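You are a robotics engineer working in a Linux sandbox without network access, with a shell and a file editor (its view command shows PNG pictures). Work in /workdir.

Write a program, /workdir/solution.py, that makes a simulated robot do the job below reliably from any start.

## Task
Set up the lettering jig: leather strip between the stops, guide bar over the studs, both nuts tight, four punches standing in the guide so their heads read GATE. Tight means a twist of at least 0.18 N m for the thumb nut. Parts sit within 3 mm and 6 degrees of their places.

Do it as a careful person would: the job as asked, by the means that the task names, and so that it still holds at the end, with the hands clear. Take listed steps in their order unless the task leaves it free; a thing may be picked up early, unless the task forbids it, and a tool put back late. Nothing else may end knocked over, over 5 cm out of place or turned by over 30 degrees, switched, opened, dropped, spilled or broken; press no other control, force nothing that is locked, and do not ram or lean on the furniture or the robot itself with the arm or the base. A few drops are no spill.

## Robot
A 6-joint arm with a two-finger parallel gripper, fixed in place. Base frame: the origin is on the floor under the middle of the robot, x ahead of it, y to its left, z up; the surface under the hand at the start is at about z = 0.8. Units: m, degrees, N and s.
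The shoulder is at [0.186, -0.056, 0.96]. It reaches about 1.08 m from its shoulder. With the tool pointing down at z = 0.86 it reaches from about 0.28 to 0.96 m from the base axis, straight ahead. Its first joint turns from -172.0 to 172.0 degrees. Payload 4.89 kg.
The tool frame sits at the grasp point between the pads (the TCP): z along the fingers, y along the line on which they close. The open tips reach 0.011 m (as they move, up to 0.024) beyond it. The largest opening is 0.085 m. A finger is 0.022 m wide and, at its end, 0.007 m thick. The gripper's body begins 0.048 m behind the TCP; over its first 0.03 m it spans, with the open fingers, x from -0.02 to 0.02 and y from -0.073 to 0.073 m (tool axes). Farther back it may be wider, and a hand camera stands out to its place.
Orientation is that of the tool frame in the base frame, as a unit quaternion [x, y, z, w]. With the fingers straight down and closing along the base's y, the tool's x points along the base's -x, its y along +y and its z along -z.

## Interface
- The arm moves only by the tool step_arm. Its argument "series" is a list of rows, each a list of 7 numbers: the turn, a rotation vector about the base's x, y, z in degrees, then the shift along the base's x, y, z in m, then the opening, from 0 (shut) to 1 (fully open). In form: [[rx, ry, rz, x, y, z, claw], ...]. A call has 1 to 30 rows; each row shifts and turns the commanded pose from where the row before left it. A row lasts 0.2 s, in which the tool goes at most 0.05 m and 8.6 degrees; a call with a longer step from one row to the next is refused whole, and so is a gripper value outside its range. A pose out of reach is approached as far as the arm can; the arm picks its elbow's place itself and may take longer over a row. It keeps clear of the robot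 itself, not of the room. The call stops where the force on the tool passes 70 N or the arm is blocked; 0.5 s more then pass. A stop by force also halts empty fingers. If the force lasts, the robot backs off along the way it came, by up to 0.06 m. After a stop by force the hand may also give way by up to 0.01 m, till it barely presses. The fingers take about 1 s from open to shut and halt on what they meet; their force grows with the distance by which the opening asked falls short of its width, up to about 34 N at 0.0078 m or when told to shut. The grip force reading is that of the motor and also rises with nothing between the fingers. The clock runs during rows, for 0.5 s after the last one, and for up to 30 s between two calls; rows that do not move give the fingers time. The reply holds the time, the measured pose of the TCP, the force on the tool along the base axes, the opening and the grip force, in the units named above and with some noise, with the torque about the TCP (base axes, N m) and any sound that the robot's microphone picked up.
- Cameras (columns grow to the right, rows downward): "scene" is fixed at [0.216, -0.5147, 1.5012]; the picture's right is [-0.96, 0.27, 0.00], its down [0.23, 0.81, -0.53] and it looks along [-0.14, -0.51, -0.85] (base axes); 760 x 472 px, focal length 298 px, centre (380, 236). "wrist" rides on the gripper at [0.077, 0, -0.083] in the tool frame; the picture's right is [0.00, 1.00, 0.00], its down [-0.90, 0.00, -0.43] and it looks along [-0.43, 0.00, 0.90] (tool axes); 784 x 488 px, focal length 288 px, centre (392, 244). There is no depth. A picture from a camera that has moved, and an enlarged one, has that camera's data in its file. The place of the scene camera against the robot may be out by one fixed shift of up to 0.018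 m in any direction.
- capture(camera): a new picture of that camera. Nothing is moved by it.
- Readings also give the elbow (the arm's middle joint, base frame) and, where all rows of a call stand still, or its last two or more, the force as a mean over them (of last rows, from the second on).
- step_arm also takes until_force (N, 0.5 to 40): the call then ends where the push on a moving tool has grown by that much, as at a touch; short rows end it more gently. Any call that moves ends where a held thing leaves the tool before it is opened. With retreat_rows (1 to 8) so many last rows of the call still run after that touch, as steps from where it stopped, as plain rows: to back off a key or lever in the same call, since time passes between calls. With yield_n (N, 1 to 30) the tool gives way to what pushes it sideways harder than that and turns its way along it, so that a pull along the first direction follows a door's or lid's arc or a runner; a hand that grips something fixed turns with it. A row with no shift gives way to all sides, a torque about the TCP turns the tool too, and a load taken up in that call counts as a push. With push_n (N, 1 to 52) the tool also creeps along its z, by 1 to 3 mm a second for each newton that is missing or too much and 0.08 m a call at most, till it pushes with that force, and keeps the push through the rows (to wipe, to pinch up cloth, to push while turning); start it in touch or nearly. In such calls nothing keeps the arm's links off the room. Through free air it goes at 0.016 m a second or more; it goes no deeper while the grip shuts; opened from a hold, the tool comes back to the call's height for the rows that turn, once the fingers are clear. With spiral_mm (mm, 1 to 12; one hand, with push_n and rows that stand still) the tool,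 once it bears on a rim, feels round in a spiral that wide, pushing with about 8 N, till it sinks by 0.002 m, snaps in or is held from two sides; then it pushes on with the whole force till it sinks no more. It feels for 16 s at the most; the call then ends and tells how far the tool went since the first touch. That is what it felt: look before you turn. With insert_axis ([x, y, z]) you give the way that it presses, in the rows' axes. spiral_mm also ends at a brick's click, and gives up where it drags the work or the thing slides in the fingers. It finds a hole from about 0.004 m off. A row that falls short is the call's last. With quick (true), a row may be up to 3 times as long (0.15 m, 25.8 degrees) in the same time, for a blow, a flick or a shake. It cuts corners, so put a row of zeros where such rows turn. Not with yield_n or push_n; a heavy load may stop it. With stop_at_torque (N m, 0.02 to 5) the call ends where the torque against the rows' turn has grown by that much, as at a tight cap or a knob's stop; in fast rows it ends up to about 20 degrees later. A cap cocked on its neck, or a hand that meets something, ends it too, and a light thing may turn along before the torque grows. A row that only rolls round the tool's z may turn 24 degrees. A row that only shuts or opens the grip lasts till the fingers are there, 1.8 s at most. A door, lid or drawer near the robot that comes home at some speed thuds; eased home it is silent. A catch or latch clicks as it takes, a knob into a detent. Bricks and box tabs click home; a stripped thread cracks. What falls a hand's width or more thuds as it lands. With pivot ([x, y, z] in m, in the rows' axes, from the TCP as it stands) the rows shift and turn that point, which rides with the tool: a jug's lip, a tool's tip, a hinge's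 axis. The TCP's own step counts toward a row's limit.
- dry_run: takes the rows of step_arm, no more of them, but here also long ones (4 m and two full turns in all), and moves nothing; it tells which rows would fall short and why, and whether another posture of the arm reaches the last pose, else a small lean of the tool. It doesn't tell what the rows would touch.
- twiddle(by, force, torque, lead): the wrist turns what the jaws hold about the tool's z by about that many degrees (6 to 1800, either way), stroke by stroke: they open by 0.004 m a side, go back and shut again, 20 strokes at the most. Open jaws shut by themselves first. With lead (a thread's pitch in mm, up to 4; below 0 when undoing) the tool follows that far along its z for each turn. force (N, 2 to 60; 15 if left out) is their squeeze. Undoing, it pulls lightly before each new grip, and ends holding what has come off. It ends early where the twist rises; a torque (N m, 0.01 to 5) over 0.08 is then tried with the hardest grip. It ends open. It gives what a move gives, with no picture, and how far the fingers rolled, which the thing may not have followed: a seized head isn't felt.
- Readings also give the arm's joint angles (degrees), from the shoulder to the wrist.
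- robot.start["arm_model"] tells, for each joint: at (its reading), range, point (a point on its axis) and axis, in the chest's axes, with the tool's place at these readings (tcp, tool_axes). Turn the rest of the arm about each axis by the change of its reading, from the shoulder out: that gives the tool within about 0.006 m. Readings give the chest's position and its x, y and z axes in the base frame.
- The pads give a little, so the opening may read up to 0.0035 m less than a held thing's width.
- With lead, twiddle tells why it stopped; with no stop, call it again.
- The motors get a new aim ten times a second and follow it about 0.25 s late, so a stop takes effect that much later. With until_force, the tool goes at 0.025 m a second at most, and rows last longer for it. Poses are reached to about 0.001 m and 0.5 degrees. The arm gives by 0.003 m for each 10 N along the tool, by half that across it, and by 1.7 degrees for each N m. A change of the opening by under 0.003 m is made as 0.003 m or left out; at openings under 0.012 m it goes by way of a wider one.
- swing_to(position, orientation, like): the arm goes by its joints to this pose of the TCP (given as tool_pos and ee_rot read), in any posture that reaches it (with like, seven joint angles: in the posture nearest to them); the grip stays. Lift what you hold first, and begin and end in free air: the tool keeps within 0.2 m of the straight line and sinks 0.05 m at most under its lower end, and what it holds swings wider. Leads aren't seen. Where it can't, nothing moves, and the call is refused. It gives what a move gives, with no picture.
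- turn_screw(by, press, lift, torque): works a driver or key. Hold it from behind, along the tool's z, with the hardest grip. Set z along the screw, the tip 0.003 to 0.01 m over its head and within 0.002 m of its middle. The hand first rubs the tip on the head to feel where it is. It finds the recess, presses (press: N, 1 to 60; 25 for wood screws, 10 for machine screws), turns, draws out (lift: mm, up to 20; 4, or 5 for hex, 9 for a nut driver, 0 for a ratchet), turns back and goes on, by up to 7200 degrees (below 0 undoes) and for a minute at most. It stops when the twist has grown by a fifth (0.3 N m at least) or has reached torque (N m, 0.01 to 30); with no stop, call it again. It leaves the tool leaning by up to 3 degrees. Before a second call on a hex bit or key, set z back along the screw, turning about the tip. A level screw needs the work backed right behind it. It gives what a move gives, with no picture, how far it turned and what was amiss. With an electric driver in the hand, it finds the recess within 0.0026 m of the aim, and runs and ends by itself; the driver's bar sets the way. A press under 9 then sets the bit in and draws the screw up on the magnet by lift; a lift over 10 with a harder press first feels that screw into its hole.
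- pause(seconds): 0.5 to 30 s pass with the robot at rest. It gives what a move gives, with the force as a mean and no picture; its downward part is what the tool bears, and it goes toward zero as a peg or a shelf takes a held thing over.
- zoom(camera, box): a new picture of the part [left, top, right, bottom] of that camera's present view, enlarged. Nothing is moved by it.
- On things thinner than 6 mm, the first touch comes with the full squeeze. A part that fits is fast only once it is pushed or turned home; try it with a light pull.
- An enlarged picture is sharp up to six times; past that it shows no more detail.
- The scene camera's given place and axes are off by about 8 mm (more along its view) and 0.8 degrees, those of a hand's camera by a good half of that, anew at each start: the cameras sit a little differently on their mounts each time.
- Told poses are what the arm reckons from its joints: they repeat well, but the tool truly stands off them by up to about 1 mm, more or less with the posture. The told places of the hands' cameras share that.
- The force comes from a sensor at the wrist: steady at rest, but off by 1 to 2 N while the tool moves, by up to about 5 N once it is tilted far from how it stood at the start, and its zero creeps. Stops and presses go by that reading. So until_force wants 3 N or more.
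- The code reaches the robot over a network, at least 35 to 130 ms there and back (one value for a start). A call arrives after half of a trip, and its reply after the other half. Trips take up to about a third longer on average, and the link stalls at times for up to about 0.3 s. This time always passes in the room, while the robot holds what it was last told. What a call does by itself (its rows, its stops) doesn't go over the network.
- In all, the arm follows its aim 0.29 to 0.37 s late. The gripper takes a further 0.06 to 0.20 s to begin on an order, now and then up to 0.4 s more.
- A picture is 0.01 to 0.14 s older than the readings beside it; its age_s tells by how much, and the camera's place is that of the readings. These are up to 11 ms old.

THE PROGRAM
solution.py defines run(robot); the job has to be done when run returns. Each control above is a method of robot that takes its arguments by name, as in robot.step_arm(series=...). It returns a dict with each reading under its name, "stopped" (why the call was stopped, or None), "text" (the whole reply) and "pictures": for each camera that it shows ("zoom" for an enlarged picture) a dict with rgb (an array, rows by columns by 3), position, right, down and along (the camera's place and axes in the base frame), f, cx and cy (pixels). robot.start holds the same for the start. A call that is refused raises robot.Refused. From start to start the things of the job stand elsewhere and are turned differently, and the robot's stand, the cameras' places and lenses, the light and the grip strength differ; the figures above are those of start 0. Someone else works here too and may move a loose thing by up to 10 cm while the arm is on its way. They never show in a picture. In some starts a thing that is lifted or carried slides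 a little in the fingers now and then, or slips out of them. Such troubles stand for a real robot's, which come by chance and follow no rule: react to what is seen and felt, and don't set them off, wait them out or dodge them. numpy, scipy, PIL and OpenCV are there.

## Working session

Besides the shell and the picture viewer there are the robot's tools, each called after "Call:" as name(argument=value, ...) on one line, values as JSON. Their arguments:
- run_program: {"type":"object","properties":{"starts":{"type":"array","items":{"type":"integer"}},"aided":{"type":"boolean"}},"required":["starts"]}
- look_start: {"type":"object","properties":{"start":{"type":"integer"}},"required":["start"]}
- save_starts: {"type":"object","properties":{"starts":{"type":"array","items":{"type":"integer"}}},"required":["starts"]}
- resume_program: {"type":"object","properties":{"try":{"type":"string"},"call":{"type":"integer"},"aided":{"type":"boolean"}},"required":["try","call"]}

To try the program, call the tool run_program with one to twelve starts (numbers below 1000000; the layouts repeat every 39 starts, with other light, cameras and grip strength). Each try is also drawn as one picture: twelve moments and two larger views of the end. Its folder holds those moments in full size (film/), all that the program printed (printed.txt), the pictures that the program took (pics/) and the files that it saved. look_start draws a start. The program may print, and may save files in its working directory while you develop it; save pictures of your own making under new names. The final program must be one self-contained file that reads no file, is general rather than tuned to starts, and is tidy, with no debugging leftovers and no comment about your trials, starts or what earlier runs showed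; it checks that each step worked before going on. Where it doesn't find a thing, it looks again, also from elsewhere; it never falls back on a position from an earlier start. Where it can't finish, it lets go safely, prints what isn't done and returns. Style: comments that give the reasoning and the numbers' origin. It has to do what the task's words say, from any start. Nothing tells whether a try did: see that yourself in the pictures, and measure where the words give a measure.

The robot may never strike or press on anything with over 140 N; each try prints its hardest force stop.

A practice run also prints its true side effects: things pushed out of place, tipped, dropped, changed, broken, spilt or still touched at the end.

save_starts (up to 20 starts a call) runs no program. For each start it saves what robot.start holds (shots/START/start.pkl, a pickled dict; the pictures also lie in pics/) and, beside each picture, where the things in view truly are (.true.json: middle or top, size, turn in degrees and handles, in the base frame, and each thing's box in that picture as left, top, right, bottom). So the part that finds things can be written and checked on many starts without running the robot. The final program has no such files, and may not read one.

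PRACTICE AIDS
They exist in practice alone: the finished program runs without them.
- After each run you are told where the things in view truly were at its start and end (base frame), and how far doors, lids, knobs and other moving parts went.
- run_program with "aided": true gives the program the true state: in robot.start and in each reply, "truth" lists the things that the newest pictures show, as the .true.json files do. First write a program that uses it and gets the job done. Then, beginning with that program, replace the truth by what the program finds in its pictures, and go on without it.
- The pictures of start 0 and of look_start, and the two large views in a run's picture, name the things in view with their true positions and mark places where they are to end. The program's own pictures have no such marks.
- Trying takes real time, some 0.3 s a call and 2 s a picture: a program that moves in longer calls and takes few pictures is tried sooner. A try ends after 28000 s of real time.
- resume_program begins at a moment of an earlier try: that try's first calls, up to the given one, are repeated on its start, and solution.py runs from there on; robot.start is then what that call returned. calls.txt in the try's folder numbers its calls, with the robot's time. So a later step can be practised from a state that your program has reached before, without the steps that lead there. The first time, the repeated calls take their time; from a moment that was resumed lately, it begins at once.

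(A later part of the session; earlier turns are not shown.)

```bash
cd /workdir && cat src/e_bench.py
```

```text
# ---------------------------------------------------------------- finding things on the desk

RACK_BLOCK = block(18, 18, 15)  # the rack, 84 x 84 x 20, is four such, each round a punch's foot
PENCILS = DESK + 0.2            # the hand is over them at this height ...
HIGH_VIEW = 0.33                # ... and so when it looks at the desk from this far

# Maps: where the desk is bare, where nothing unknown can stand high, where the pencils and
# machines may stand, and how far it is from the desk's front edge.
Desk = namedtuple("Desk", "bare low tall depth")


class Bench:
    """What is known of the things on the desk, and the looking that keeps it true."""

    def __init__(self, robot):
        self.hand = Hand(robot)
        self.where = {}         # name: Seen
        self.fresh = set()      # names of those measured since anything may have moved them
        self.taken = set()      # names of those that have been in the fingers
        self.lost = {}          # name: the place where it was last seen or held
        self.rack = {}          # letter: the pose of its place in the rack
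        self.yaws = {}          # name: the way in which its x last pointed
        self.middle = None      # where to begin a search
        self.desk = None
        self.load = None        # the name of the part in the fingers ...
        self.held = None        # ... and its pose in the tool frame

    # -- room to move in

    def carried(self, tool):
        return Seen(SHAPES[self.load], tool @ self.held)

    def bite(self):
        """How far the load reaches in between the fingers: so far it can slide and still hang."""
        return tip_reach(self.hand.opening) - lowest(bulk(self.carried(np.eye(4))))

    def obstacles(self, *but):
        return ([RACK_BLOCK._replace(pose=T) for T in self.rack.values()]
                + [b for name, seen in self.where.items()
                   if name not in but and name != self.load for b in bulk(seen)])

    def raised(self, T):
        """Tool pose T, lifted until the hand clears all parts by 12 mm."""
        level = max([DESK + (RACK_FLOOR + PUNCH[2]) * MM]
                    + [highest([b]) for b in self.obstacles()]) + 0.012
        for _ in range(3):
            T = shift(z=max(level - lowest(placed(T, hand_boxes(self.hand.opening))), 0)) @ T
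            T = reachable(T, carry(T, [0, 0, 0.04]))
        return T

    def among_tall(self, T):
        """The share of the hand that might meet the tall things at tool pose T."""
        points = filled(placed(T, hand_boxes(self.hand.opening)), 0.03)
        return np.mean(self.desk.tall[cells_of(points)] & (points[:, 2] < PENCILS))

    def rise(self):
        hand = self.hand
        goal = self.raised(hand.aim)
        climb, leans = goal[2, 3] - hand.aim[2, 3], tilt_of(inv(hand.aim) @ goal) > 0.5
        if leans and climb > 0.002:     # clear of the part before it leans
            with suppress(OutOfReach):
                hand.move(shift(z=min(climb, 0.02)) @ hand.aim)
        if leans or climb > 0.002:
            hand.move(goal)

    def travel(self, goal):
        """Takes the empty hand to the goal or, if that lies low, to the clear level over it.
        Near the tall things it goes over them, and comes down by feel."""
        hand, goal = self.hand, self.raised(goal)
        self.rise()
        if self.desk and any(map(self.among_tall, hand.way_to(goal, 0.03))):
            for T in hand.aim, goal:
                climb = max(PENCILS - lowest(placed(T, hand_boxes(hand.opening))), 0)
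                hand.move(self.raised(shift(z=climb) @ T))
            if hand.feel(goal):
                hand.move(shift(z=0.02) @ hand.aim)
                raise OutOfReach("something tall is in the hand's way")
        hand.move(goal)

    def ferry(self, goal):
        """Takes the load to just over the goal. It goes slowly and no higher than it has to,
        so that it comes to no harm and stays near if it falls."""
        hand = self.hand
        # Unknown things between the parts are flat; the highest is the strip's 10 mm rest.
        # A load that slides or sways in the fingers still has to clear them.
        margin = np.clip(self.bite(), 0.017, 0.03) + 0.004
        ground = widened(relief(self.obstacles(), DESK + 0.01), 3) + margin
        # Where the hand now is, nothing tall can be.
        elsewhere = beside(placed(hand.aim, hand_boxes(MAX_OPENING))) > 0.01
        ground[self.desk.tall & elsewhere] = PENCILS
        body = filled(hand_boxes(hand.opening) + bulk(self.carried(np.eye(4))), 0.008)
        way = [hand.aim] + hand.way_to(goal, 0.014)
        levels = []
        for T in way:
            points = carry(T, body)
            levels.append(T[2, 3] + (ground[cells_of(points)] - points[:, 2]).max())
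        # The arm cuts corners: it is up a row early, and climbs by 15 mm a row at the most.
        rows = np.arange(len(way))
        levels = (levels - 0.015 * np.maximum(np.abs(rows - rows[:, None]) - 1, 0)).max(1)
        way = [reachable(shift(z=level - T[2, 3]) @ T, T[:3, 3]) for T, level in zip(way, levels)]
        hand.fly(hand.way_to(way[0], 0.012) + way)

    # -- looking

    def look(self, points, *subjects):
        """A picture of the points; all known things but its subjects may be in the way."""
        blockers = self.obstacles(*subjects)
        if self.load and self.load not in subjects:
            blockers += bulk(self.carried(self.hand.pose))
        return self.hand.look(points).behind(blockers)

    def face(self, target, yaw, distance, aside=0.0):
        """Turns the camera on the target. If the arm stops short, the view from there has to do."""
        self.rise()
        self.hand.set_opening(MAX_OPENING)
        with suppress(OutOfReach):
            self.travel(self.hand.viewpoint(target, yaw, distance) @ shift(y=aside))

    def look_round(self, name, points, target, distance, yaws):
        """Pictures of the points from several sides, the nearest side first."""
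        views = []
        ends = [abs(wrap(yaw - yaw_of(self.hand.aim))) for yaw in (yaws[0], yaws[-1])]
        for yaw in yaws if ends[0] < ends[1] else yaws[::-1]:
            self.face(target, yaw, distance)
            views.append(self.look(points, name))
        return views

    def outlooks(self, centre):
        """Goes to one place after another from which to see the desk around `centre`."""
        outward = unit((centre - SHOULDER) * [1, 1, 0])
        left = np.cross([0, 0, 1], outward)
        for out, side in ((0.05, 0), (-0.1, 0.17), (-0.1, -0.17), (0.1, 0.15), (0.1, -0.15)):
            target = np.array([*(centre + out * outward + side * left)[:2], DESK])
            target += outward * max(0.58 - np.linalg.norm((target - SHOULDER)[:2]), 0)
            self.face(target, yaw_for(target), 0.44)
            yield self.hand.look(), target

    def twins(self, name):
        """The other known parts that look like this one."""
        return [seen for other, seen in self.where.items()
                if other != name and seen.shape is SHAPES[name]]

    def remember(self, name, seen):
        if name in ("jig", "bar"):      # alike from both ends: their x is kept the same way round
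            seen = Seen(seen.shape, aligned(seen.pose, self.yaws.get(name, 0), 180))
            self.yaws[name] = yaw_of(seen.pose)
        if name in WORD and name not in self.taken and tilt_of(seen.pose) < 3:
            self.note_rack(name, seen.pose)
        self.where[name] = seen

    def note_rack(self, letter, T):
        """A punch that the hand has not touched shows where the rack now is."""
        before = self.rack.setdefault(letter, T)
        if apart(before, T) > 0.008 or abs(turn_between(before, T)[2]) > 12:
            motion = flat((*T[:2, 3], before[2, 3]), yaw_of(T)) @ inv(before)
            self.rack = {other: motion @ place for other, place in self.rack.items()}
            for other in set(self.rack) - self.taken:
                self.where[other] = Seen(A_PUNCH, self.rack[other])
                self.fresh.discard(other)

    def identify(self, name, view, seen):
        """Notes a part that has been measured; gives whether it is the one asked for.
        A standing punch goes by its letter."""
        if seen is None:
            return False
        found = name
        if seen.shape is A_PUNCH and upright(seen):
            found, T = read_letter(view, seen.pose)
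            seen = Seen(A_PUNCH, T)
        if found:
            self.remember(found, seen)
        return found == name

    def spot(self, name, view, centre, radius=0.35):
        """Looks for an upright part in a wide view, and makes sure in enlarged ones."""
        shape = SHAPES[name]
        cell = 0.002 if shape.radius > 0.04 else 0.0012
        found = [Seen(shape, T) for score, T in
                 guesses(view, shape, centre, radius, cell, shape.levels, count=30)
                 if score > 0.52 and 0.3 < apart(T, pose(SHOULDER)) < 1.05
                 and all(apart(T, twin.pose) > 0.014 for twin in self.twins(name))]
        for guess in found[:6]:
            close = self.look(corners(bulk(guess), 0.015), name)
            if self.identify(name, close, measure([close], guess, 0.008)):
                return True
        return False

    def rummage(self, name, place):
        """Looks from three sides for a part that lies anyhow within 0.1 m of the place."""
        shape, centre = SHAPES[name], np.array([*place[:2], DESK + 0.015])
        rim = [centre + (0.11 + shape.radius / 2) * heading(a) for a in range(0, 360, 30)]
        views = self.look_round(name, np.array(rim), centre, HIGH_VIEW,
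                                [yaw_for(centre, last) for last in (-100, 0, 100)])
        twins = [b for twin in self.twins(name) for b in bulk(twin)]
        fits = [measure_fallen(views, shape, T)
                for T in Scatter(views, shape).find(centre, 0.1, self.obstacles(name), twins)]
        found = []
        for _, seen in sorted(filter(None, fits), key=lambda fit: -fit[0]):
            if all(np.linalg.norm(middle_of(seen) - middle_of(other)) > 0.01 for other in found):
                found.append(seen)
        return found[:3]

    def sightings(self, name):
        """Looks further and further afield, and gives what might be the part."""
        if name == "jig" and "bar" in self.where and self.where["bar"].pose[2, 3] > DESK + 0.015:
            bar = self.locate("bar").pose       # it hides much of the jig, but shows where that is
            yield Seen(A_JIG, flat((*bar[:2, 3], DESK), yaw_of(bar)))
        place = self.lost.get(name, self.middle)
        if name in self.lost:
            yield from self.rummage(name, place)
        for view, target in self.outlooks(place):
            if self.spot(name, view, (place + target) / 2):
                yield self.where[name]
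        for way in [np.zeros(3)] + [heading(a) for a in range(0, 360, 60)]:
            yield from self.rummage(name, place + 0.16 * way)

    def inspect(self, name):
        """Measures a part from near by; gives whether it was about where last seen."""
        near = self.where[name]
        shape, points = near.shape, corners(bulk(near), 0.018)
        if upright(near):
            distance = 0.16 + 0.6 * shape.radius
            yaw = yaw_for(top_of(near))
            if shape.radius > 0.04:     # a long part shows best between the fingers
                yaw = yaw_of(aligned(near.pose, yaw, 180))
            views = self.look_round(name, points, top_of(near), distance, [yaw - 30, yaw + 30])
            seen = measure(views, near)
        else:
            target = middle_of(near)
            views = self.look_round(name, points, target, HIGH_VIEW,
                                    [yaw_for(target, last) for last in (-100, 0, 100)])
            _, seen = measure_fallen(views, shape, near.pose) or (0, None)
        return any(self.identify(name, view, seen) for view in views)

    def search(self, name):
        if name in self.where:
            self.lost[name] = middle_of(self.where.pop(name))
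        for guess in self.sightings(name):
            self.where[name] = guess
            if self.inspect(name):
                self.survey()       # much may have changed since the last
                return
            del self.where[name]
        raise Trouble(f"the {name} is nowhere to be seen")

    def locate(self, name):
        """A fresh measure of a part, wherever it now is."""
        before = self.where.get(name)
        if before is None or not (name in self.fresh or self.inspect(name)):
            self.search(name)
        self.fresh.add(name)
        if name == "jig" and before and apart(before.pose, self.where[name].pose) > 0.005:
            for other in set(self.where) - self.fresh:      # what lay on it has gone along
                on_jig = inv(before.pose) @ self.where[other].pose
                if (np.abs(on_jig[:2, 3]) < np.array(PLATE[:2]) * MM).all():
                    self.where[other] = Seen(SHAPES[other], self.where[name].pose @ on_jig)
        return self.where[name]

    # -- getting to know the desk

    def find_bar(self):
        """The bar's blue shows from afar. Failing that, the reach is swept from above."""
        views = [View(picture) for picture in self.hand.robot.start["pictures"].values()]
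        found = [guess for view in views for p in blue_spots(view)
                 for guess in guesses(view, A_BAR, p, 0.03, 0.002, [DESK])]
        found.sort(key=lambda guess: -guess[0])
        # The blue machines at the back of the desk fit its outline by under 0.5.
        spots = [T[:3, 3] for score, T in found if score > 0.55]
        first = bearing(self.hand.pose[:3, 3])
        sweep = [heading(np.clip(first + a, -90, 110)) * 0.55 + [0, 0, DESK]
                 for a in (0, 35, -35, 70, -70, 105, -105, 140, -140)]
        for centre in spots[:2] + sweep:
            view, _ = next(self.outlooks(centre))
            if any(self.spot("bar", view, p, 0.03) for p in blue_spots(view)):
                self.middle = self.where["bar"].pose[:3, 3]
                return
        raise Trouble("the guide bar is nowhere to be seen")

    def calibrate(self):
        """The camera may sit a centimetre or two off its told place. Views of the bar from
        all round agree only with the true one."""
        for _ in range(3):
            views, singles = [], []
            for last, distance, side in ((0, 0.30, 0.09), (120, 0.22, 0), (-40, 0.22, -0.06),
                                         (-120, 0.22, 0)):
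                bar = self.where["bar"]
                target = top_of(bar)
                self.face(target, yaw_for(target, last), distance, side)
                views.append(self.look(corners(bulk(bar), 0.03), "bar"))
                singles.append(measure(views[-1:], bar, 0.05))
                if singles[-1] is None:
                    any(self.spot("bar", view, target) for view, _ in self.outlooks(target))
                    break
            else:
                mount, T, error = fit_mount(views, bar_edges, [s.pose for s in singles])
                if error < 0.22:            # mm; a bar that stood still gives about 0.1
                    self.hand.mount = mount
                    self.remember("bar", Seen(A_BAR, T))
                    return
        raise Trouble("the hand's camera could not be calibrated")

    def survey(self):
        """Notes where the parts are and what is round them, so that the hand can keep clear."""
        views = []
        for view, target in itertools.islice(self.outlooks(self.middle), 3):
            views.append(view)
            for name in SHAPES:
                if name not in self.where:
                    self.spot(name, view, target)
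        self.map_desk(views)

    def map_desk(self, views):
        from_parts = beside(self.obstacles())
        bare, overlooked = bare_desk(views, (from_parts > 0.015) & (from_parts < 0.035))
        if not bare.any():
            raise Trouble("no bare desk is to be seen")
        aisle = enclosed(bare | (np.linalg.norm(PLAN[..., :2], axis=2) < 0.1)) & ~enclosed(bare)
        low, depth = bare | aisle | (from_parts < 0.035), room_in(~aisle)
        # The pencils stand some 0.42 m from the edge.
        self.desk = Desk(bare, low, ~overlooked & (depth > 0.37), depth)
```

```bash
cd /workdir && cat src/g_job.py
```

```text
# ---------------------------------------------------------------- the job

NUT_SEAT = BAR_SEAT + BAR[2]    # mm over the desk; the thread takes some 6.5 mm above that
THREAD_START = NUT_SEAT + 6.5
PITCH = 1.1                     # mm, as the nuts sink
SNUG = 0.08                     # N m; a free nut runs at 0.03
TIGHT = 0.30                    # N m, well over the 0.18 asked, as the reading wavers by 0.05
STUDS = dict(zip(NUTS, (-STUD_X, STUD_X)))

STAGES = ("leather strip between the stops", "guide bar over the studs", "both nuts tight",
          "punches in the guide, reading GATE")

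Offset = namedtuple("Offset", "aside up turned tilted")


def offset(T, place, period):
    """How far pose T is from its place: mm sideways, mm up, degrees turned and tilted."""
    off = inv(place) @ T
    return Offset(np.hypot(*off[:2, 3]) / MM, off[2, 3] / MM,
                  abs(wrap(yaw_of(off), period)) if period else 0.0, tilt_of(off))


class Job(Handler):

    def __init__(self, robot):
        super().__init__(robot)
        self.reading = None     # the way in which the word runs, as a yaw
        self.order = WORD       # in which the punches go in
        self.started = set()    # nuts that have been turned on their studs
        self.tight = False
        self.stage = 0          # how many of the STAGES have been seen to be done
        # The last two come of a picture that leaves a fit without data.
        self.mishaps = (Trouble, robot.Refused, ValueError, cv2.error)

    def search(self, name):
        """Under the nuts the bar can only be on the jig. Punches mirror its blue and hide it."""
        if name == "bar" and self.started and "jig" in self.where:
            self.remember("bar", Seen(A_BAR, self.locate("jig").pose @ shift(z=BAR_SEAT * MM)))
        else:
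            super().search(name)

    # -- what is done

    def by_the_jig(self, name):
        """Whether a part lies on or against the jig; only then is it measured anew."""
        for look in (self.where.get, self.locate):
            if clearance(filled(bulk(look(name))), bulk(self.locate("jig"))[:1]).min() > 0.03:
                return False
        return True

    def off_seat(self, name, x, z):
        """The offset of a part from the place (mm) in the jig's frame."""
        seen, jig = self.locate(name), self.locate("jig").pose
        jig = flat((*jig[:2, 3], DESK), yaw_of(jig))
        return offset(seen.pose, jig @ shift(x * MM, 0, z * MM), seen.shape.period)

    def strip_is_laid(self):
        if not self.by_the_jig("strip") or self.off_seat("strip", 0, PLATE[2]).aside > 10:
            return False
        # The pocket leaves it 1.5 mm all round; beyond that it rides on a stop, with an edge
        # 3 mm too high and rolled by up to 6 degrees. That shows only from its long sides.
        strip, views = self.where["strip"], []
        top = top_of(strip)
        along = wrap(yaw_of(strip.pose) - yaw_for(top), 180)
        for yaw in yaw_for(top) + np.clip([along - 75, along + 75], -160, 160):
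            self.face(top + 0.05 * heading(yaw), yaw, 0.18)
            views.append(self.look(corners(bulk(strip), 0.018), "strip", "jig"))
        fit = best_fit(views, strip_top_edges, [strip.pose @ turn(rx=a) for a in (0, -6, 6)])
        if fit.support < 0.72:
            raise Trouble("the strip is no longer where it was")
        self.where["strip"] = Seen(A_STRIP, fit.pose)
        off = self.off_seat("strip", 0, PLATE[2])
        return (off.aside < 2.8 and off.turned < 3
                and highest(bulk(self.where["strip"])) < DESK + (BAR_SEAT + 1.7) * MM)

    def bar_is_laid(self):
        if not self.by_the_jig("bar"):
            return False
        # Over a strip that rides on a stop it lies 1.5 mm higher and tilts by 4 degrees.
        off = self.off_seat("bar", 0, BAR_SEAT)
        level = self.stage >= 2 or (off.up < 1.2 and off.tilted < 2)
        return level and off.aside < 2.5 and off.turned < 2

    def nut_height(self, name):
        """Mm between a nut and its seat on the bar; None if it is not on its stud."""
        if self.by_the_jig(name):
            off = self.off_seat(name, STUDS[name], NUT_SEAT)
            if off.aside < 3 and off.tilted < 10 and off.up < THREAD_START - NUT_SEAT + 2.5:
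                return off.up
        return None

    def socket(self, letter):
        """A punch's place in the frame of the bar."""
        bar = self.where["bar"].pose
        return inv(bar) @ aligned(bar, self.reading, 180) @ shift(SOCKETS[WORD.index(letter)] * MM)

    def plan_word(self):
        """The jig has no front: the word is to run as the rack's letters do. It is begun at
        the end away from the camera, so that no standing punch hides the next one's foot."""
        bar = aligned(self.locate("bar").pose, yaw_of(self.locate(WORD[0]).pose), 180)
        grasp = self.choose_grasp(WORD[0], bar)
        self.reading = yaw_of(bar)
        self.order = WORD if grasp.tool[:3, 0] @ grasp.part[:3, 0] > 0 else WORD[::-1]

    def punch_stands(self, letter):
        if not self.by_the_jig(letter):
            return False
        off = offset(self.locate(letter).pose, self.locate("bar").pose @ self.socket(letter), 360)
        # A label's place is seen to 2 or 3 mm only. But so deep in the bar, a punch can only be
        # in its socket, which leaves it 0.5 mm, and only the strip can hold it up.
        return off.aside < 4 and off.up < 5 and off.turned < 6 and off.tilted < 6

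    def next_step(self):
        """The first step that the things, as they are seen now, still need."""
        for name in SHAPES:
            if name not in self.where:
                self.locate(name)
        if not self.started and not self.bar_is_laid():
            if self.by_the_jig("bar") and self.where["bar"].pose[2, 3] > DESK + 0.003:
                return self.set_aside, "bar"
            self.stage = int(self.strip_is_laid())
            return (self.lay_bar, "bar") if self.stage else (self.lay_strip, "strip")
        self.stage = 3 if self.tight else 2
        if not self.tight:
            for name in NUTS:
                height = self.nut_height(name)
                if height is None:
                    return self.start_nut, name
                if height > 2.8:
                    return self.run_down, name
            return self.tighten, "nuts"
        if self.reading is None:
            self.plan_word()
        # A punch that has strayed onto the jig goes first: it may be in another's way.
        for letter in sorted(self.order, key=self.by_the_jig, reverse=True):
            if not self.punch_stands(letter):
                return self.stand_punch, letter
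        self.stage = len(STAGES)
        return None

    # -- the steps

    def lay_strip(self, name):
        self.locate("jig")
        self.fetch(name)
        self.insert("jig", shift(z=PLATE[2] * MM), (STOP_TOP - PLATE[2]) * MM)

    def lay_bar(self, name):
        self.locate("jig")
        self.fetch(name)
        self.insert("jig", shift(z=BAR_SEAT * MM), (STUD_TOP - BAR_SEAT) * MM)

    def set_aside(self, name):
        self.take(name, self.choose_grasp(name))
        self.park()

    def start_nut(self, name):
        self.locate("jig")
        self.fetch(name)
        self.insert("jig", shift(STUDS[name] * MM, 0, THREAD_START * MM),
                    (STUD_TOP - THREAD_START) * MM)

    def turn_nut(self, name, degrees, torque):
        """Turns a nut on its stud; gives the twist that stopped it and the degrees rolled."""
        hand, grip = self.hand, GRIPS[A_NUT]
        middle = self.where[name].pose[:3, 3]
        self.started.add(name)
        self.fresh -= {name, "jig", "bar"}
        # Strokes of 150 degrees from here keep the camera on the robot's side.
        tool = tool_on(flat(middle, yaw_for(middle, -75 * np.sign(degrees))), grip)
        if apart(hand.pose, tool) > 0.003 or hand.pose[2, 3] > tool[2, 3] + 0.005:
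            self.reach_down(name, tool, (grip.width + 12) * MM)
        hand.move(tool)
        hand.settle(tool)
        twist, rolled = hand.twiddle(degrees, torque, PITCH * np.sign(degrees))
        if twist <= SNUG:       # on a tight nut the pads slip round
            sunk = np.sign(degrees) * rolled / 360 * PITCH * MM
            self.where[name] = Seen(A_NUT, shift(z=-sunk) @ self.where[name].pose)
        return twist, rolled

    def run_down(self, name):
        """Brings a nut to about a millimetre over the bar. The studs stand beyond the strip's
        ends, so one nut screwed home alone would rock the bar up at the other end."""
        left = (self.nut_height(name) - 1.3) / PITCH * 360
        while left > 30:
            twist, rolled = self.turn_nut(name, min(left, 900), TIGHT)
            if twist:
                raise Trouble(f"the {name} sticks on its way down")
            left -= max(rolled, 60)

    def screw_to(self, name, torque):
        for _ in range(4):
            twist, _ = self.turn_nut(name, 720, torque)
            if twist >= min(torque, 0.23):
                return
        raise Trouble(f"the {name} does not come tight")

    def tighten(self, _):
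        """The first nut to bear rocks the bar until the other stops it, and so ends too low
        by a sixth of that one's gap (their levers are 21 and 127 mm). Eased off by that
        much, it lets the other come down on a level bar; then both clamp alike."""
        first, second = NUTS
        self.screw_to(second, SNUG)
        self.turn_nut(second, -150, TIGHT)
        self.screw_to(first, SNUG)
        for name in (second, first) * 2:
            self.screw_to(name, TIGHT)
        self.tight = True

    def stand_punch(self, letter):
        bar = self.locate("bar").pose
        place = self.socket(letter)
        self.fetch(letter, bar @ place)
        self.insert("bar", place, BAR[2] * MM)
        self.fresh -= {"bar", *WORD}    # the fingers have been close to its neighbours

    # -- the whole

    def note_trouble(self, trouble):
        """Whatever went wrong may have moved anything."""
        self.fresh.clear()
        if isinstance(trouble, Slip):
            if self.load:       # it fell somewhere under the hand
                self.lost[self.load] = middle_of(self.carried(self.hand.pose))
                del self.where[self.load]
                self.load = None
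                self.hand.set_opening(self.width + 0.009)
        else:                   # nothing is set down on this spot again
            self.shunned += placed(pose((*self.hand.pose[:2, 3], DESK)), [block(10, 10, 1)])

    def advance(self):
        """Does the next thing that is needed; gives whether there was any."""
        if self.desk is None:
            self.find_bar()
            self.calibrate()
            self.survey()
        if self.load:
            self.park()
        step = self.next_step()
        if step:
            action, name = step
            action(name)
        return step is not None

    def do(self):
        """Works until the job is seen to be done, or the same trouble keeps coming back."""
        troubles = Counter()
        for _ in range(50):     # a smooth job takes 11 steps
            try:
                if not self.advance():
                    return
            except self.mishaps as trouble:
                print(f"trouble: {trouble}")
                self.note_trouble(trouble)
                troubles[self.stage, str(trouble)] += 1
                if troubles[self.stage, str(trouble)] > (12 if isinstance(trouble, Slip) else 5):
                    return

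    def withdraw(self):
        """Leaves the hand empty and clear. A load that finds no open place is let down
        where it is."""
        for release in (self.park, self.let_down):
            with suppress(*self.mishaps):
                if self.load:
                    release()
        with suppress(*self.mishaps):
            self.rise()


def run(robot):
    job = Job(robot)
    try:
        job.do()
    finally:
        job.withdraw()
        if job.stage < len(STAGES):
            print("not done: " + "; ".join(STAGES[job.stage:]))
```

```bash
cd /workdir && cat src/f_handle.py
```

```text
# ---------------------------------------------------------------- handling parts

# The grip in which an upright part fits between the stops, nuts and punches: its width between
# the pads, the fingertips' height over its underside, how far from its middle they may sit
# (all mm), and how far the hand may lean.
Grip = namedtuple("Grip", "width tips offsets lean", defaults=((0,), 0))
GRIPS = {A_STRIP: Grip(31, -0.5, (0, 11, -11, 22, -22)),
         A_BAR: Grip(30, 4, (0, 12, -12, 25, -25, 40, -40)),
         A_NUT: Grip(27, 4.5),
         A_PUNCH: Grip(14, 30, lean=25)}
# With its tips on the desk the hand can lean so far with the camera under it, and so far the
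# other way: together the quarter turn that a toppled part needs.
TUMBLE_LEANS = (35, 55)
# How far (mm) the pads then reach past the part's middle towards the side that goes down:
# on a nut to 1 mm from that side, on a punch so that they hold it over its weight.
TUMBLE_REACHES = {(A_PUNCH, 1): 8, (A_NUT, 1): 9.7, (A_NUT, 2): 12}

# `part` is the part's pose; a working grasp is one in which it can go to its seat. The hand
# opens by `slack` more than the width, and has `room` to the nearest thing.
Grasp = namedtuple("Grasp", "tool width part working slack room", defaults=(0.012, 0.0))


def tool_on(T, grip, along=0.0, lean=0.0):
    """The tool's pose on a part that rests in the frame T, leant about the line on which
    the pads close. The pads are 22 mm wide: the further they lean, the nearer to the
    middle comes their lower corner."""
    a = np.radians(lean)
    beyond = 11 * np.sign(a) * (np.cos(a) - np.cos(2 * a))
    return (T @ shift((along - beyond) * MM, 0, (grip.tips + 11 * abs(np.sin(a))) * MM)
            @ turn(ry=lean) @ turn(rx=180) @ shift(z=-tip_reach(grip.width * MM)))


def levelled(T):
    """A tilt that is within the error of measuring is none."""
    return flat(T[:3, 3], yaw_of(T)) if tilt_of(T) < 3 else T


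def stance(seen):
    """The number of the rest that a part is nearest to, and the frame in which it has that rest.
    A punch that leans far counts as lying, for it may be head down."""
    shape, T = seen
    rest = min(round(tilt_of(T) / 90), len(shape.rests) - 1)
    if shape is A_PUNCH:
        rest = int(not upright(seen))
    spins = range(0, 360, shape.period or 3) if rest == 1 else [0]
    return rest, min((T @ turn(rz=spin) @ inv(shape.rests[rest]) for spin in spins), key=tilt_of)


def working_grasps(seen):
    """The ways to take a part in its grip, each with a cost for its offset and lean."""
    grip, T, is_round = GRIPS[seen.shape], levelled(seen.pose), not seen.shape.period
    for spin, along, lean in itertools.product(
            range(0, 360, 15 if is_round else 180) if upright(seen) else (),
            grip.offsets, range(-grip.lean, grip.lean + 1, 5)):
        tool = tool_on(T @ turn(rz=spin), grip, along, lean)
        yield (0.1 * abs(along) + 0.15 * abs(lean) + 0.05 * (180 - tilt_of(tool)),
               Grasp(tool, grip.width * MM, T @ turn(rz=spin * is_round), True))


def pinches(seen):
    """The ways to take a part that lies anyhow, with pads that close along a level line or,
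    on the heavy bar, square to its sloping faces. It costs where they bite little, stand
    askew to its faces or sit far from its middle; from 4 cm off, its weight may twist it out."""
    body, normals, (_, resting) = solid(seen), normals_of(seen), stance(seen)
    both = [*normals, *-normals]
    lines = {(round(bearing(n), 1), 0) for n in both if abs(n[2]) < 0.9}
    lines |= {(bearing(n) + 90, -np.degrees(np.arcsin(n[2])))
              for n in both if seen.shape is A_BAR and 0.1 < abs(n[2]) < 0.75}
    for (yaw, roll), lean in itertools.product(lines, range(-30, 31, 10)):
        frame = downward(middle_of(seen), yaw) @ turn(rx=roll) @ turn(ry=lean)
        x, y, z = carry(inv(frame), body).T / MM
        askew = np.degrees(np.arccos(min(np.abs(normals @ frame[:3, 1]).max(), 1)))
        awkward = 0.2 * askew + 0.05 * abs(lean) + 0.1 * (180 - tilt_of(inv(resting) @ frame))
        width, stride = np.ptp(y) * MM, max((np.ptp(x) - 20) / 14, 4)
        for along in np.arange(-7, 8) * stride if width < MAX_OPENING - 0.012 else ():
            # How deep the tips must go to get to the outermost points on both sides.
            depth = max(np.min(z + 0.5 * np.abs(x - along), initial=np.inf,
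                               where=flank & (np.abs(x - along) < 7))
                        for flank in (y < y.min() + 0.7, y > y.max() - 0.7))
            for bite, risk in ((11, 0), (8, 2), (5, 5), (3, 10)) if depth < np.inf else ():
                tool = frame @ shift(along * MM, 0, (depth + bite) * MM - tip_reach(width))
                yield (risk + awkward + 100 * width + max(0.2 * abs(along), abs(along) - 32),
                       Grasp(tool, width, seen.pose, False))


def squeezed(seen, across, width):
    """A part between pads that have closed to this width: as it lay, or with a face turned
    square to them. Gives that pose; None if it is not the part that they hold."""
    turns = sorted((swing(n * np.copysign(1, n @ across), across) for n in normals_of(seen)),
                   key=np.linalg.norm)[:2 if seen.shape.period else 1]
    poses = [about(middle_of(seen), turn(*by)) @ seen.pose for by in [np.zeros(3)] + turns
             if np.linalg.norm(by) < 70]
    misses = np.abs([np.ptp(solid(Seen(seen.shape, T)) @ across) - width for T in poses])
    return poses[np.argmax(misses < misses.min() + MM)] if misses.min() < 0.003 else None


class Clearing:
    """Rates places on the desk for letting go of a part with the tool at `release` from the
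    place, and for taking it again or, if it is toppled, turning it over there. A place is a
    level frame; the hand leans along its x."""

    HAND = filled(hand_boxes(0.04), 0.02)
    JOINT = filled([block(60, 60, -60, -65)], 0.02)     # the underside of a wrist joint

    def __init__(self, seen, release, obstacles, desk):
        heights = relief(obstacles, DESK - 0.012)
        self.ground, self.low = np.where(desk.tall, PENCILS, widened(heights, 3) + 0.008), desk.low
        rest, _ = stance(seen)
        leans = (TUMBLE_LEANS[0], -TUMBLE_LEANS[1]) if rest else (0,)
        self.tools = [tool_on(np.eye(4), Grip(27, 1), 0, lean) for lean in leans]
        self.footprint = filled(placed(seen.shape.rests[rest], seen.shape.boxes), 0.02)
        bare = desk.bare & (heights < DESK)
        if release is None:     # it lies on the desk, and the map may show it
            bare |= (beside(bulk(seen)) < 0.02) & (heights < DESK)
        else:
            self.tools.append(release)
        # The fingers want 4 cm beside the part. Within 9 cm of the edge it could fall off,
        # and from 21 cm back on, the hand comes near the machines and pencils.
        self.room = room_in(bare)
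        self.costs = (0.04 / self.room.clip(MM, 0.04) + 2 * 0.09 / desk.depth.clip(MM, 0.09)
                      + 40 * (desk.depth - 0.21).clip(0)
                      + np.linalg.norm(PLAN - middle_of(seen), axis=2))

    def cost(self, place):
        cost = self.costs[cells_of(carry(place, self.footprint))].max()
        for tool in place @ self.tools:
            p = posture(tool)
            for points in carry(tool, self.HAND), (p.wrist[:, None] + self.JOINT).reshape(-1, 3):
                cells = cells_of(points)
                cost += 1 - self.low[cells].mean() + 20 * (points[:, 2] < self.ground[cells]).any()
            # With over half a metre to spare the arm is folded against the robot's stand.
            cost += 20 * (not is_easy(p) or p.spare > 0.5) + 0.1 * max(abs(p.first) - 102, 0)
            cost += 0.0005 * abs(p.last) + 0.005 * max(abs(p.last) - 120, 0)
        return cost

    def best(self):
        spots, floors = PLAN[::4, ::4].reshape(-1, 3), self.costs[::4, ::4].ravel()
        best = np.inf, None
        for k in np.argsort(floors)[:400]:
            for yaw in range(0, 360, 15) if floors[k] < best[0] else ():
                place = flat(spots[k], yaw)
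                best = min(best, (self.cost(place), place), key=lambda choice: choice[0])
        return best[1]


class Handler(Bench):
    """Takes parts up, stands them upright and puts them in their seats."""

    def __init__(self, robot):
        super().__init__(robot)
        self.bumps = []         # (a part's middle, a box where the fingertips met something by it)
        self.prop = []          # a box for what the strip has last leant on
        self.shunned = []       # boxes on the desk where something has gone wrong
        self.width = None       # of the load, between the pads

    def unseen(self, seen):
        """What must be near a part: what the fingers have met there and, where the strip has
        leant sideways, something about as high as its rest."""
        boxes = [b for at, b in self.bumps if np.linalg.norm(at - middle_of(seen)) < 0.008]
        if seen.shape is A_STRIP:
            roll = seen.pose[2, 1]
            if abs(roll) > 0.2 and on_desk(seen):
                under = flat((*middle_of(seen)[:2], DESK), yaw_of(seen.pose) + 180 * (roll < 0))
                self.prop = [box((-55, 6, 0), (55, 45, 10), under)]
            boxes += self.prop
        return boxes

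    def choose_grasp(self, name, seat=None):
        """The grasp with the most room for the hand, the least lean and an easy wrist;
        if it can be, one in which the part can go to its `seat`."""
        seen = self.where[name]
        near = [b for b in self.obstacles() if apart(b.pose, seen.pose) < 0.25]
        # Tips that reach a little too deep stop in good time on what the part lies on.
        near = [b._replace(pose=shift(z=-0.005) @ b.pose)
                if highest([b]) < lowest(bulk(seen)) + 0.002 else b for b in near]
        near += self.unseen(seen) + [block(2000, 2000, DESK / MM - 5)]
        choices = [(cost + 0.3 * (12 - slack) + 14 * (not working),
                    grasp._replace(working=working, slack=slack * MM))
                   for cost, grasp in (*working_grasps(seen), *pinches(seen))
                   for working in {grasp.working, False} for slack in (12, 7)]
        hands, best = {}, (np.inf, None)
        for cost, grasp in sorted(choices, key=lambda choice: choice[0]):
            if cost > best[0]:
                break
            postures = [posture(grasp.tool), posture(shift(z=0.02) @ grasp.tool)]
            if seat is not None and grasp.working:
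                postures.append(posture(shift(z=0.03) @ seat @ inv(grasp.part) @ grasp.tool))
            if not all(map(is_easy, postures)):
                continue
            opening = round(grasp.width + grasp.slack, 3)
            if opening not in hands:
                hands[opening] = np.vstack([filled(finger_boxes(opening), 0.005),
                                            filled(HOUSING, 0.015)])
            room = clearance(carry(grasp.tool, hands[opening]), near)
            crowded = (3 - room / MM).clip(0)
            wrist = max(abs(p.last) for p in postures)
            cost += (3 * crowded.max() + 0.1 * crowded.sum() + 20 * self.among_tall(grasp.tool)
                     + 0.02 * wrist + 0.1 * max(wrist - 90, 0))
            if cost < best[0]:
                best = cost, grasp._replace(room=room.min())
        if best[1] is None:
            raise Trouble(f"the {name} is out of reach")
        return best[1]

    def note_bump(self, name, opening):
        """There is no telling which finger it was, so both keep off these spots from now on."""
        for pad in pad_boxes(opening):
            tip = self.hand.pose @ shift(0, (pad.lo[1] + pad.hi[1]) / 2, pad.hi[2])
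            column = block(10, 3, 0, -80)._replace(pose=flat(tip[:3, 3], yaw_of(tip)))
            self.bumps.append((middle_of(self.where[name]), column))

    def reach_down(self, name, tool, opening):
        self.fresh -= {name, "jig"}
        self.travel(tool)
        self.hand.set_opening(opening)
        if not self.hand.sink(tool):
            self.note_bump(name, opening)
            raise Trouble("the fingers met something on the way down")

    def take(self, name, grasp):
        hand, seen, opening = self.hand, Seen(SHAPES[name], grasp.part), grasp.width + grasp.slack
        self.reach_down(name, grasp.tool, opening)
        with suppress(Slip):        # the width tells that as well
            hand.set_opening(0)
        width = hand.opening
        part = squeezed(seen, grasp.tool[:3, 1], width)
        if part is None:
            self.note_bump(name, opening)
            hand.set_opening(opening)
            raise Trouble(f"the fingers closed to {width / MM:.0f} mm")
        # The pads draw the part to their middle.
        x, _, z = carry(inv(hand.pose), grasp.tool[:3, 3])
        self.load, self.width = name, width
        self.held = shift(x, 0, z) @ inv(grasp.tool) @ (grasp.part if grasp.working else part)
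        self.taken.add(name)
        self.ferry(hand.aim)        # straight up, to see how it hangs before it passes anything
        self.check_load()

    def let_go(self):
        hand = self.hand
        self.where[self.load], self.load = self.carried(hand.pose), None
        aslant = abs(hand.pose[2, 1]) > 0.1
        if aslant:      # the lower finger needs room to open ...
            tips = lowest(placed(hand.pose, pad_boxes(self.width + 0.009)))
            hand.move(shift(z=np.clip(DESK + MM - tips, 0, 0.004)) @ hand.aim)
        hand.set_opening(self.width + 0.009)
        if aslant:      # ... and is drawn out from under the part
            hand.move(hand.aim @ shift(z=-0.03), 0.005)
        self.rise()

    def check_load(self):
        """Measures the load again, as it may have slid; gives the picture. The pads leave
        it free only to shift along them and to turn about the line between them."""
        hand = self.hand
        if hand.opening < self.width - 0.003:
            part = squeezed(self.carried(hand.pose), hand.pose[:3, 1], hand.opening)
            if part is None:
                raise Slip("a part slipped out of the fingers")
            self.width, self.held = hand.opening, inv(hand.pose) @ part
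        seen = self.carried(hand.pose)
        view = hand.look(corners(bulk(seen), 0.025))
        views = [view.behind(self.obstacles())]
        freedom = (np.array([(0.5, 3, 0.5), (3, 0.5, 2)]) @ np.abs(self.held[:3, :3])).ravel()
        pads = carry(hand.pose, [0, 0, tip_reach(hand.opening) - 0.01])
        head_up = seen.shape is A_PUNCH and tilt_of(self.held) > 150

        def fit_from(T):
            """A punch's edges are easily mistaken for others behind it, but its letter is not."""
            fit = refine(views, seen.shape.body, T, freedom)
            unread = head_up and read_letter(view, fit.pose)[0] != self.load
            return fit._replace(support=fit.support - 0.2 * unread)

        best = fit_from(seen.pose)
        for enough, sways in ((0.8, (0, -6, 6, -14, 14)), (0.68, range(-80, 81, 10))):
            for sway, x, z in itertools.product(sways if best.support < enough else (), (0, -5, 5),
                                                np.arange(0, max(self.bite() / MM, 10), 4.5)):
                slid = pose(hand.pose[:3, :3] @ [x * MM, 0, z * MM]) @ seen.pose
                fit = fit_from(about(pads, turn(*(sway * hand.pose[:3, 1]))) @ slid)
                if fit.support > best.support + 0.03:
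                    best = fit
        if best.support > 0.66:
            self.held = inv(hand.pose) @ best.pose
        return view

    # -- setting parts down and standing them up

    def clearing(self, name, seen, release=None):
        return Clearing(seen, release, self.obstacles(name) + self.shunned, self.desk)

    def set_down(self, seat):
        """Puts the load on the desk, in this pose."""
        self.ferry(seat @ inv(self.held))
        self.check_load()
        self.hand.move(shift(z=0.025) @ self.grounded(seat @ inv(self.held)), 0.01)
        self.let_down()

    def foot(self, tool):
        """How high the load's or the fingertips' lowest point is at this tool pose."""
        return lowest(bulk(self.carried(tool)) + placed(tool, pad_boxes(self.width)))

    def grounded(self, tool, lean=60):
        """The tool pose with the load or the fingertips on the desk, righted to this `lean` and
        until the housing is 12 mm clear. The load's weight mends what tilt that leaves."""
        while lowest(placed(tool, HOUSING)) < self.foot(tool) + 0.012 or tilt_of(tool) < 180 - lean:
            back = 2 * unit(swing(tool[:3, 2], [0, 0, -1]))
            tool = about(middle_of(self.carried(tool)), turn(*back)) @ tool
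        return shift(z=DESK - self.foot(tool)) @ tool

    def let_down(self):
        """Puts the load on whatever is under it; lets go only once that bears it."""
        hand = self.hand
        goal = shift(z=DESK - self.foot(hand.aim)) @ hand.aim
        if not hand.touch_down(shift(z=-0.012) @ goal):
            # In a weak grip the desk pushes the load up unfelt; the picture tells if it has.
            self.held = inv(hand.pose) @ goal @ self.held
            self.check_load()
            if self.foot(hand.pose) < DESK - 0.006:
                raise Trouble("the desk is not felt where it should be")
        self.let_go()

    def park(self):
        """Puts the load down in the open, in the rest that it is nearest to."""
        seen = self.carried(self.hand.pose)
        _, frame = stance(seen)
        # A bar on its side falls flat from 31 degrees on, so there is no need to lean far.
        release = shift(z=-DESK) @ self.grounded(inv(frame) @ self.hand.pose, 48)
        release = turn(rz=180 * (release[0, 0] < 0)) @ release
        self.set_down(self.clearing(self.load, seen, release).best() @ release @ self.held)

    def find_head(self, letter):
        """Looks at both ends of a lying punch; its head is the one with the white label."""
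        T, ends = self.where[letter].pose, []
        for end in (T, T @ A_PUNCH.flip):
            head, out = carry(end, A_PUNCH.top), bearing(end[:3, 2])
            self.face(head + 0.03 * heading(out), out, 0.2)
            view = self.hand.look(head + corners([block(12, 12, 12, -12)]))
            if read_letter(view, end)[0]:
                ends.append((np.median(view.colours(carry(end, A_PUNCH.face))), len(ends), end))
        if not ends:
            raise Trouble("neither end of a fallen punch shows a letter")
        self.where[letter] = Seen(A_PUNCH, max(ends)[2])

    def tumble(self, name, parked):
        """Turns a toppled part a quarter turn towards upright, if it lies flat on the desk,
        where it was `parked` or about as well in the open; gives whether it did."""
        shape = SHAPES[name]
        rest, frame = stance(self.where[name])
        if rest == 0 or tilt_of(frame) > 8 or frame[2, 3] > DESK + 0.003:
            return False
        clearing = self.clearing(name, self.where[name])
        place = min((flat((*frame[:2, 3], DESK), yaw_of(frame) + turned)
                     for turned in range(0, 360, 180 if rest == 1 else 15)), key=clearing.cost)
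        if not parked and clearing.cost(place) > clearing.cost(clearing.best()) + 0.4:
            return False
        if shape is A_PUNCH:
            self.find_head(name)
        # The hand first leans towards the end that comes up, which is made the frame's x.
        back = int(rest == 1 and self.where[name].pose[:3, 2] @ place[:3, 0] < 0)
        frame, lean = place @ turn(rz=180 * back), TUMBLE_LEANS[back]
        width = GRIPS[shape].width * MM
        across, up, _ = 11 * heading(lean)      # from the middle of a tip to its corners
        tool = (frame @ shift((across - TUMBLE_REACHES[shape, rest]) * MM, 0, (up + 1) * MM)
                @ turn(ry=lean) @ downward((0, 0, tip_reach(width)), 180 * back))
        self.take(name, Grasp(tool, width, frame @ shape.rests[rest], False))
        self.set_down(frame @ shape.rests[rest - 1])
        return True

    def push_out(self, name, grasp):
        """Pushes the strip by one end towards the open, if it lies so close beside something,
        or so leans on it, that no finger fits there; gives whether it did. Pushed aslant, the
        end swings away from the thing, and a leaning strip sinks flat as it slides."""
        hand, seen = self.hand, self.where[name]
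        if not (seen.shape is A_STRIP and on_desk(seen) and grasp.room < -MM):
            return False
        room, near = self.clearing(name, seen).room, self.obstacles(name) + self.unseen(seen)
        fingers, body = filled(hand_boxes(0), 0.008), filled(A_STRIP.boxes, 0.008)
        pushes = []
        for end, side, aside in itertools.product((0, 180), (-1, 0, 1), (-0.009, 0, 0.009)):
            T = flat((*middle_of(seen)[:2], DESK), yaw_of(seen.pose) + end)
            spot = carry(T, [-STRIP[0] * MM - 0.02, aside, MM])
            yaw = yaw_of(aligned(T @ turn(rz=90), yaw_for(spot), 180))
            tool = reachable(downward(spot, yaw) @ shift(z=-tip_reach(0)), spot)
            way = [T @ shift(x, side * y) @ inv(T) @ tool
                   for x, y in ((0, 0), (0.015, 0), (0.07, 0.035))]
            # Its far end may follow sideways, or not.
            after = T @ shift(0.055, side * 0.017) @ turn(rz=-10 * side)
            covered = np.vstack([carry(after @ turn(rz=a * side), body) for a in (-10, 10)])
            passed = np.vstack([covered] + [carry(step, fingers) for step in way])
            cells = cells_of(covered)
            merit = (room[cells].clip(0, 0.04).mean() + 2 * min(room[cells_of(spot)], 0.016)
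                     + self.desk.depth[cells].clip(0, 0.09).mean()
                     + 10 * min(clearance(passed, near).min(), 0.003) - self.among_tall(tool)
                     - abs(aside))
            pushes.append((merit, way, after))
        _, way, after = max(pushes, key=lambda push: push[0])
        self.reach_down(name, way[0], 0)
        if any(hand.feel(step, 7) for step in way[1:]):
            hand.move(pose(0.003 * unit((way[0] - hand.aim)[:3, 3])) @ hand.aim)
        else:
            self.where[name] = Seen(A_STRIP, after)
        self.rise()
        return True

    def fetch(self, name, seat=None):
        """Gets a part into the fingers in a working grasp. One that is toppled, or hemmed
        in, is first moved into the open and stood upright."""
        put = None
        for _ in range(7):
            middle = middle_of(self.locate(name))
            if not self.tumble(name, put is not None and np.linalg.norm(middle - put) < 0.01):
                grasp = self.choose_grasp(name, seat)
                if self.push_out(name, grasp):
                    continue
                self.take(name, grasp)
                if grasp.working:
                    return
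                self.park()
            put = middle_of(self.where[name])
        raise Trouble(f"the {name} does not stay upright")

    # -- seating parts

    def tool_for(self, seat):
        """The tool pose that has the load in this seat."""
        shape = SHAPES[self.load]
        if shape is not A_PUNCH:
            turned = yaw_for(seat[:3, 3]) + yaw_of(turn(rx=180) @ self.held)
            seat = aligned(seat, turned, shape.period)
        tool = seat @ inv(self.held)
        if tilt_of(tool) < 150:     # leant further, the hand would meet the parts on the jig
            raise Trouble(f"the {self.load} has turned in the fingers")
        return tool

    def gap(self, seat):
        return (self.hand.pose @ self.held)[2, 3] - seat[2, 3]

    def insert(self, base, place, entry):
        """Lowers the load to `place` in the base's frame and lets go; the last `entry` of
        the way is guided by stops, studs or a socket."""
        hand = self.hand
        for _ in range(3):
            seat = self.where[base].pose @ place
            self.ferry(self.tool_for(seat))
            if hand.feel(shift(z=entry + 0.005) @ self.tool_for(seat)):
                hand.move(shift(z=0.008) @ hand.aim)
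            # Load and base in one close picture: the camera's errors cancel.
            view = self.check_load()
            view = view.behind(self.obstacles(base) + bulk(self.carried(hand.pose)))
            shape, T = self.where[base]
            fit = refine([view], shape.edges, T, (0, 0, 0.2, 0.5, 0.5, 0), (1.2, 0.7, 0.5))
            if fit.support < 0.4:       # little of it shows past the load
                raise Trouble(f"the {base} is no longer where it was")
            self.where[base] = Seen(shape, fit.pose)
            seat = fit.pose @ place
            goal = self.tool_for(seat)
            if not hand.feel(shift(z=entry + 0.003) @ goal):
                hand.settle(hand.aim)
                if self.lower(goal, seat, entry):
                    self.let_go()
                    return
        raise Trouble("it does not go into its place")

    def lower(self, goal, seat, entry):
        """Gives whether the load went home. One that only rubs goes on under a firmer push.
        Where it bears on a rim, or on the shoulder under a stud's thread, the hand feels
        round for the way in."""
        hand = self.hand
        hand.feel(shift(z=-0.003) @ goal, 5, 0.002)
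        if self.gap(seat) > 0.004:
            hand.feel(shift(z=-0.003 - self.gap(seat)) @ hand.aim, 10, 0.002)
        if self.gap(seat) > 0.004 and entry > 0.008:
            hand.step([np.zeros(6)] * 5, push_n=8, spiral_mm=2.5, insert_axis=[0, 0, -1])
        return self.gap(seat) < 0.004
```

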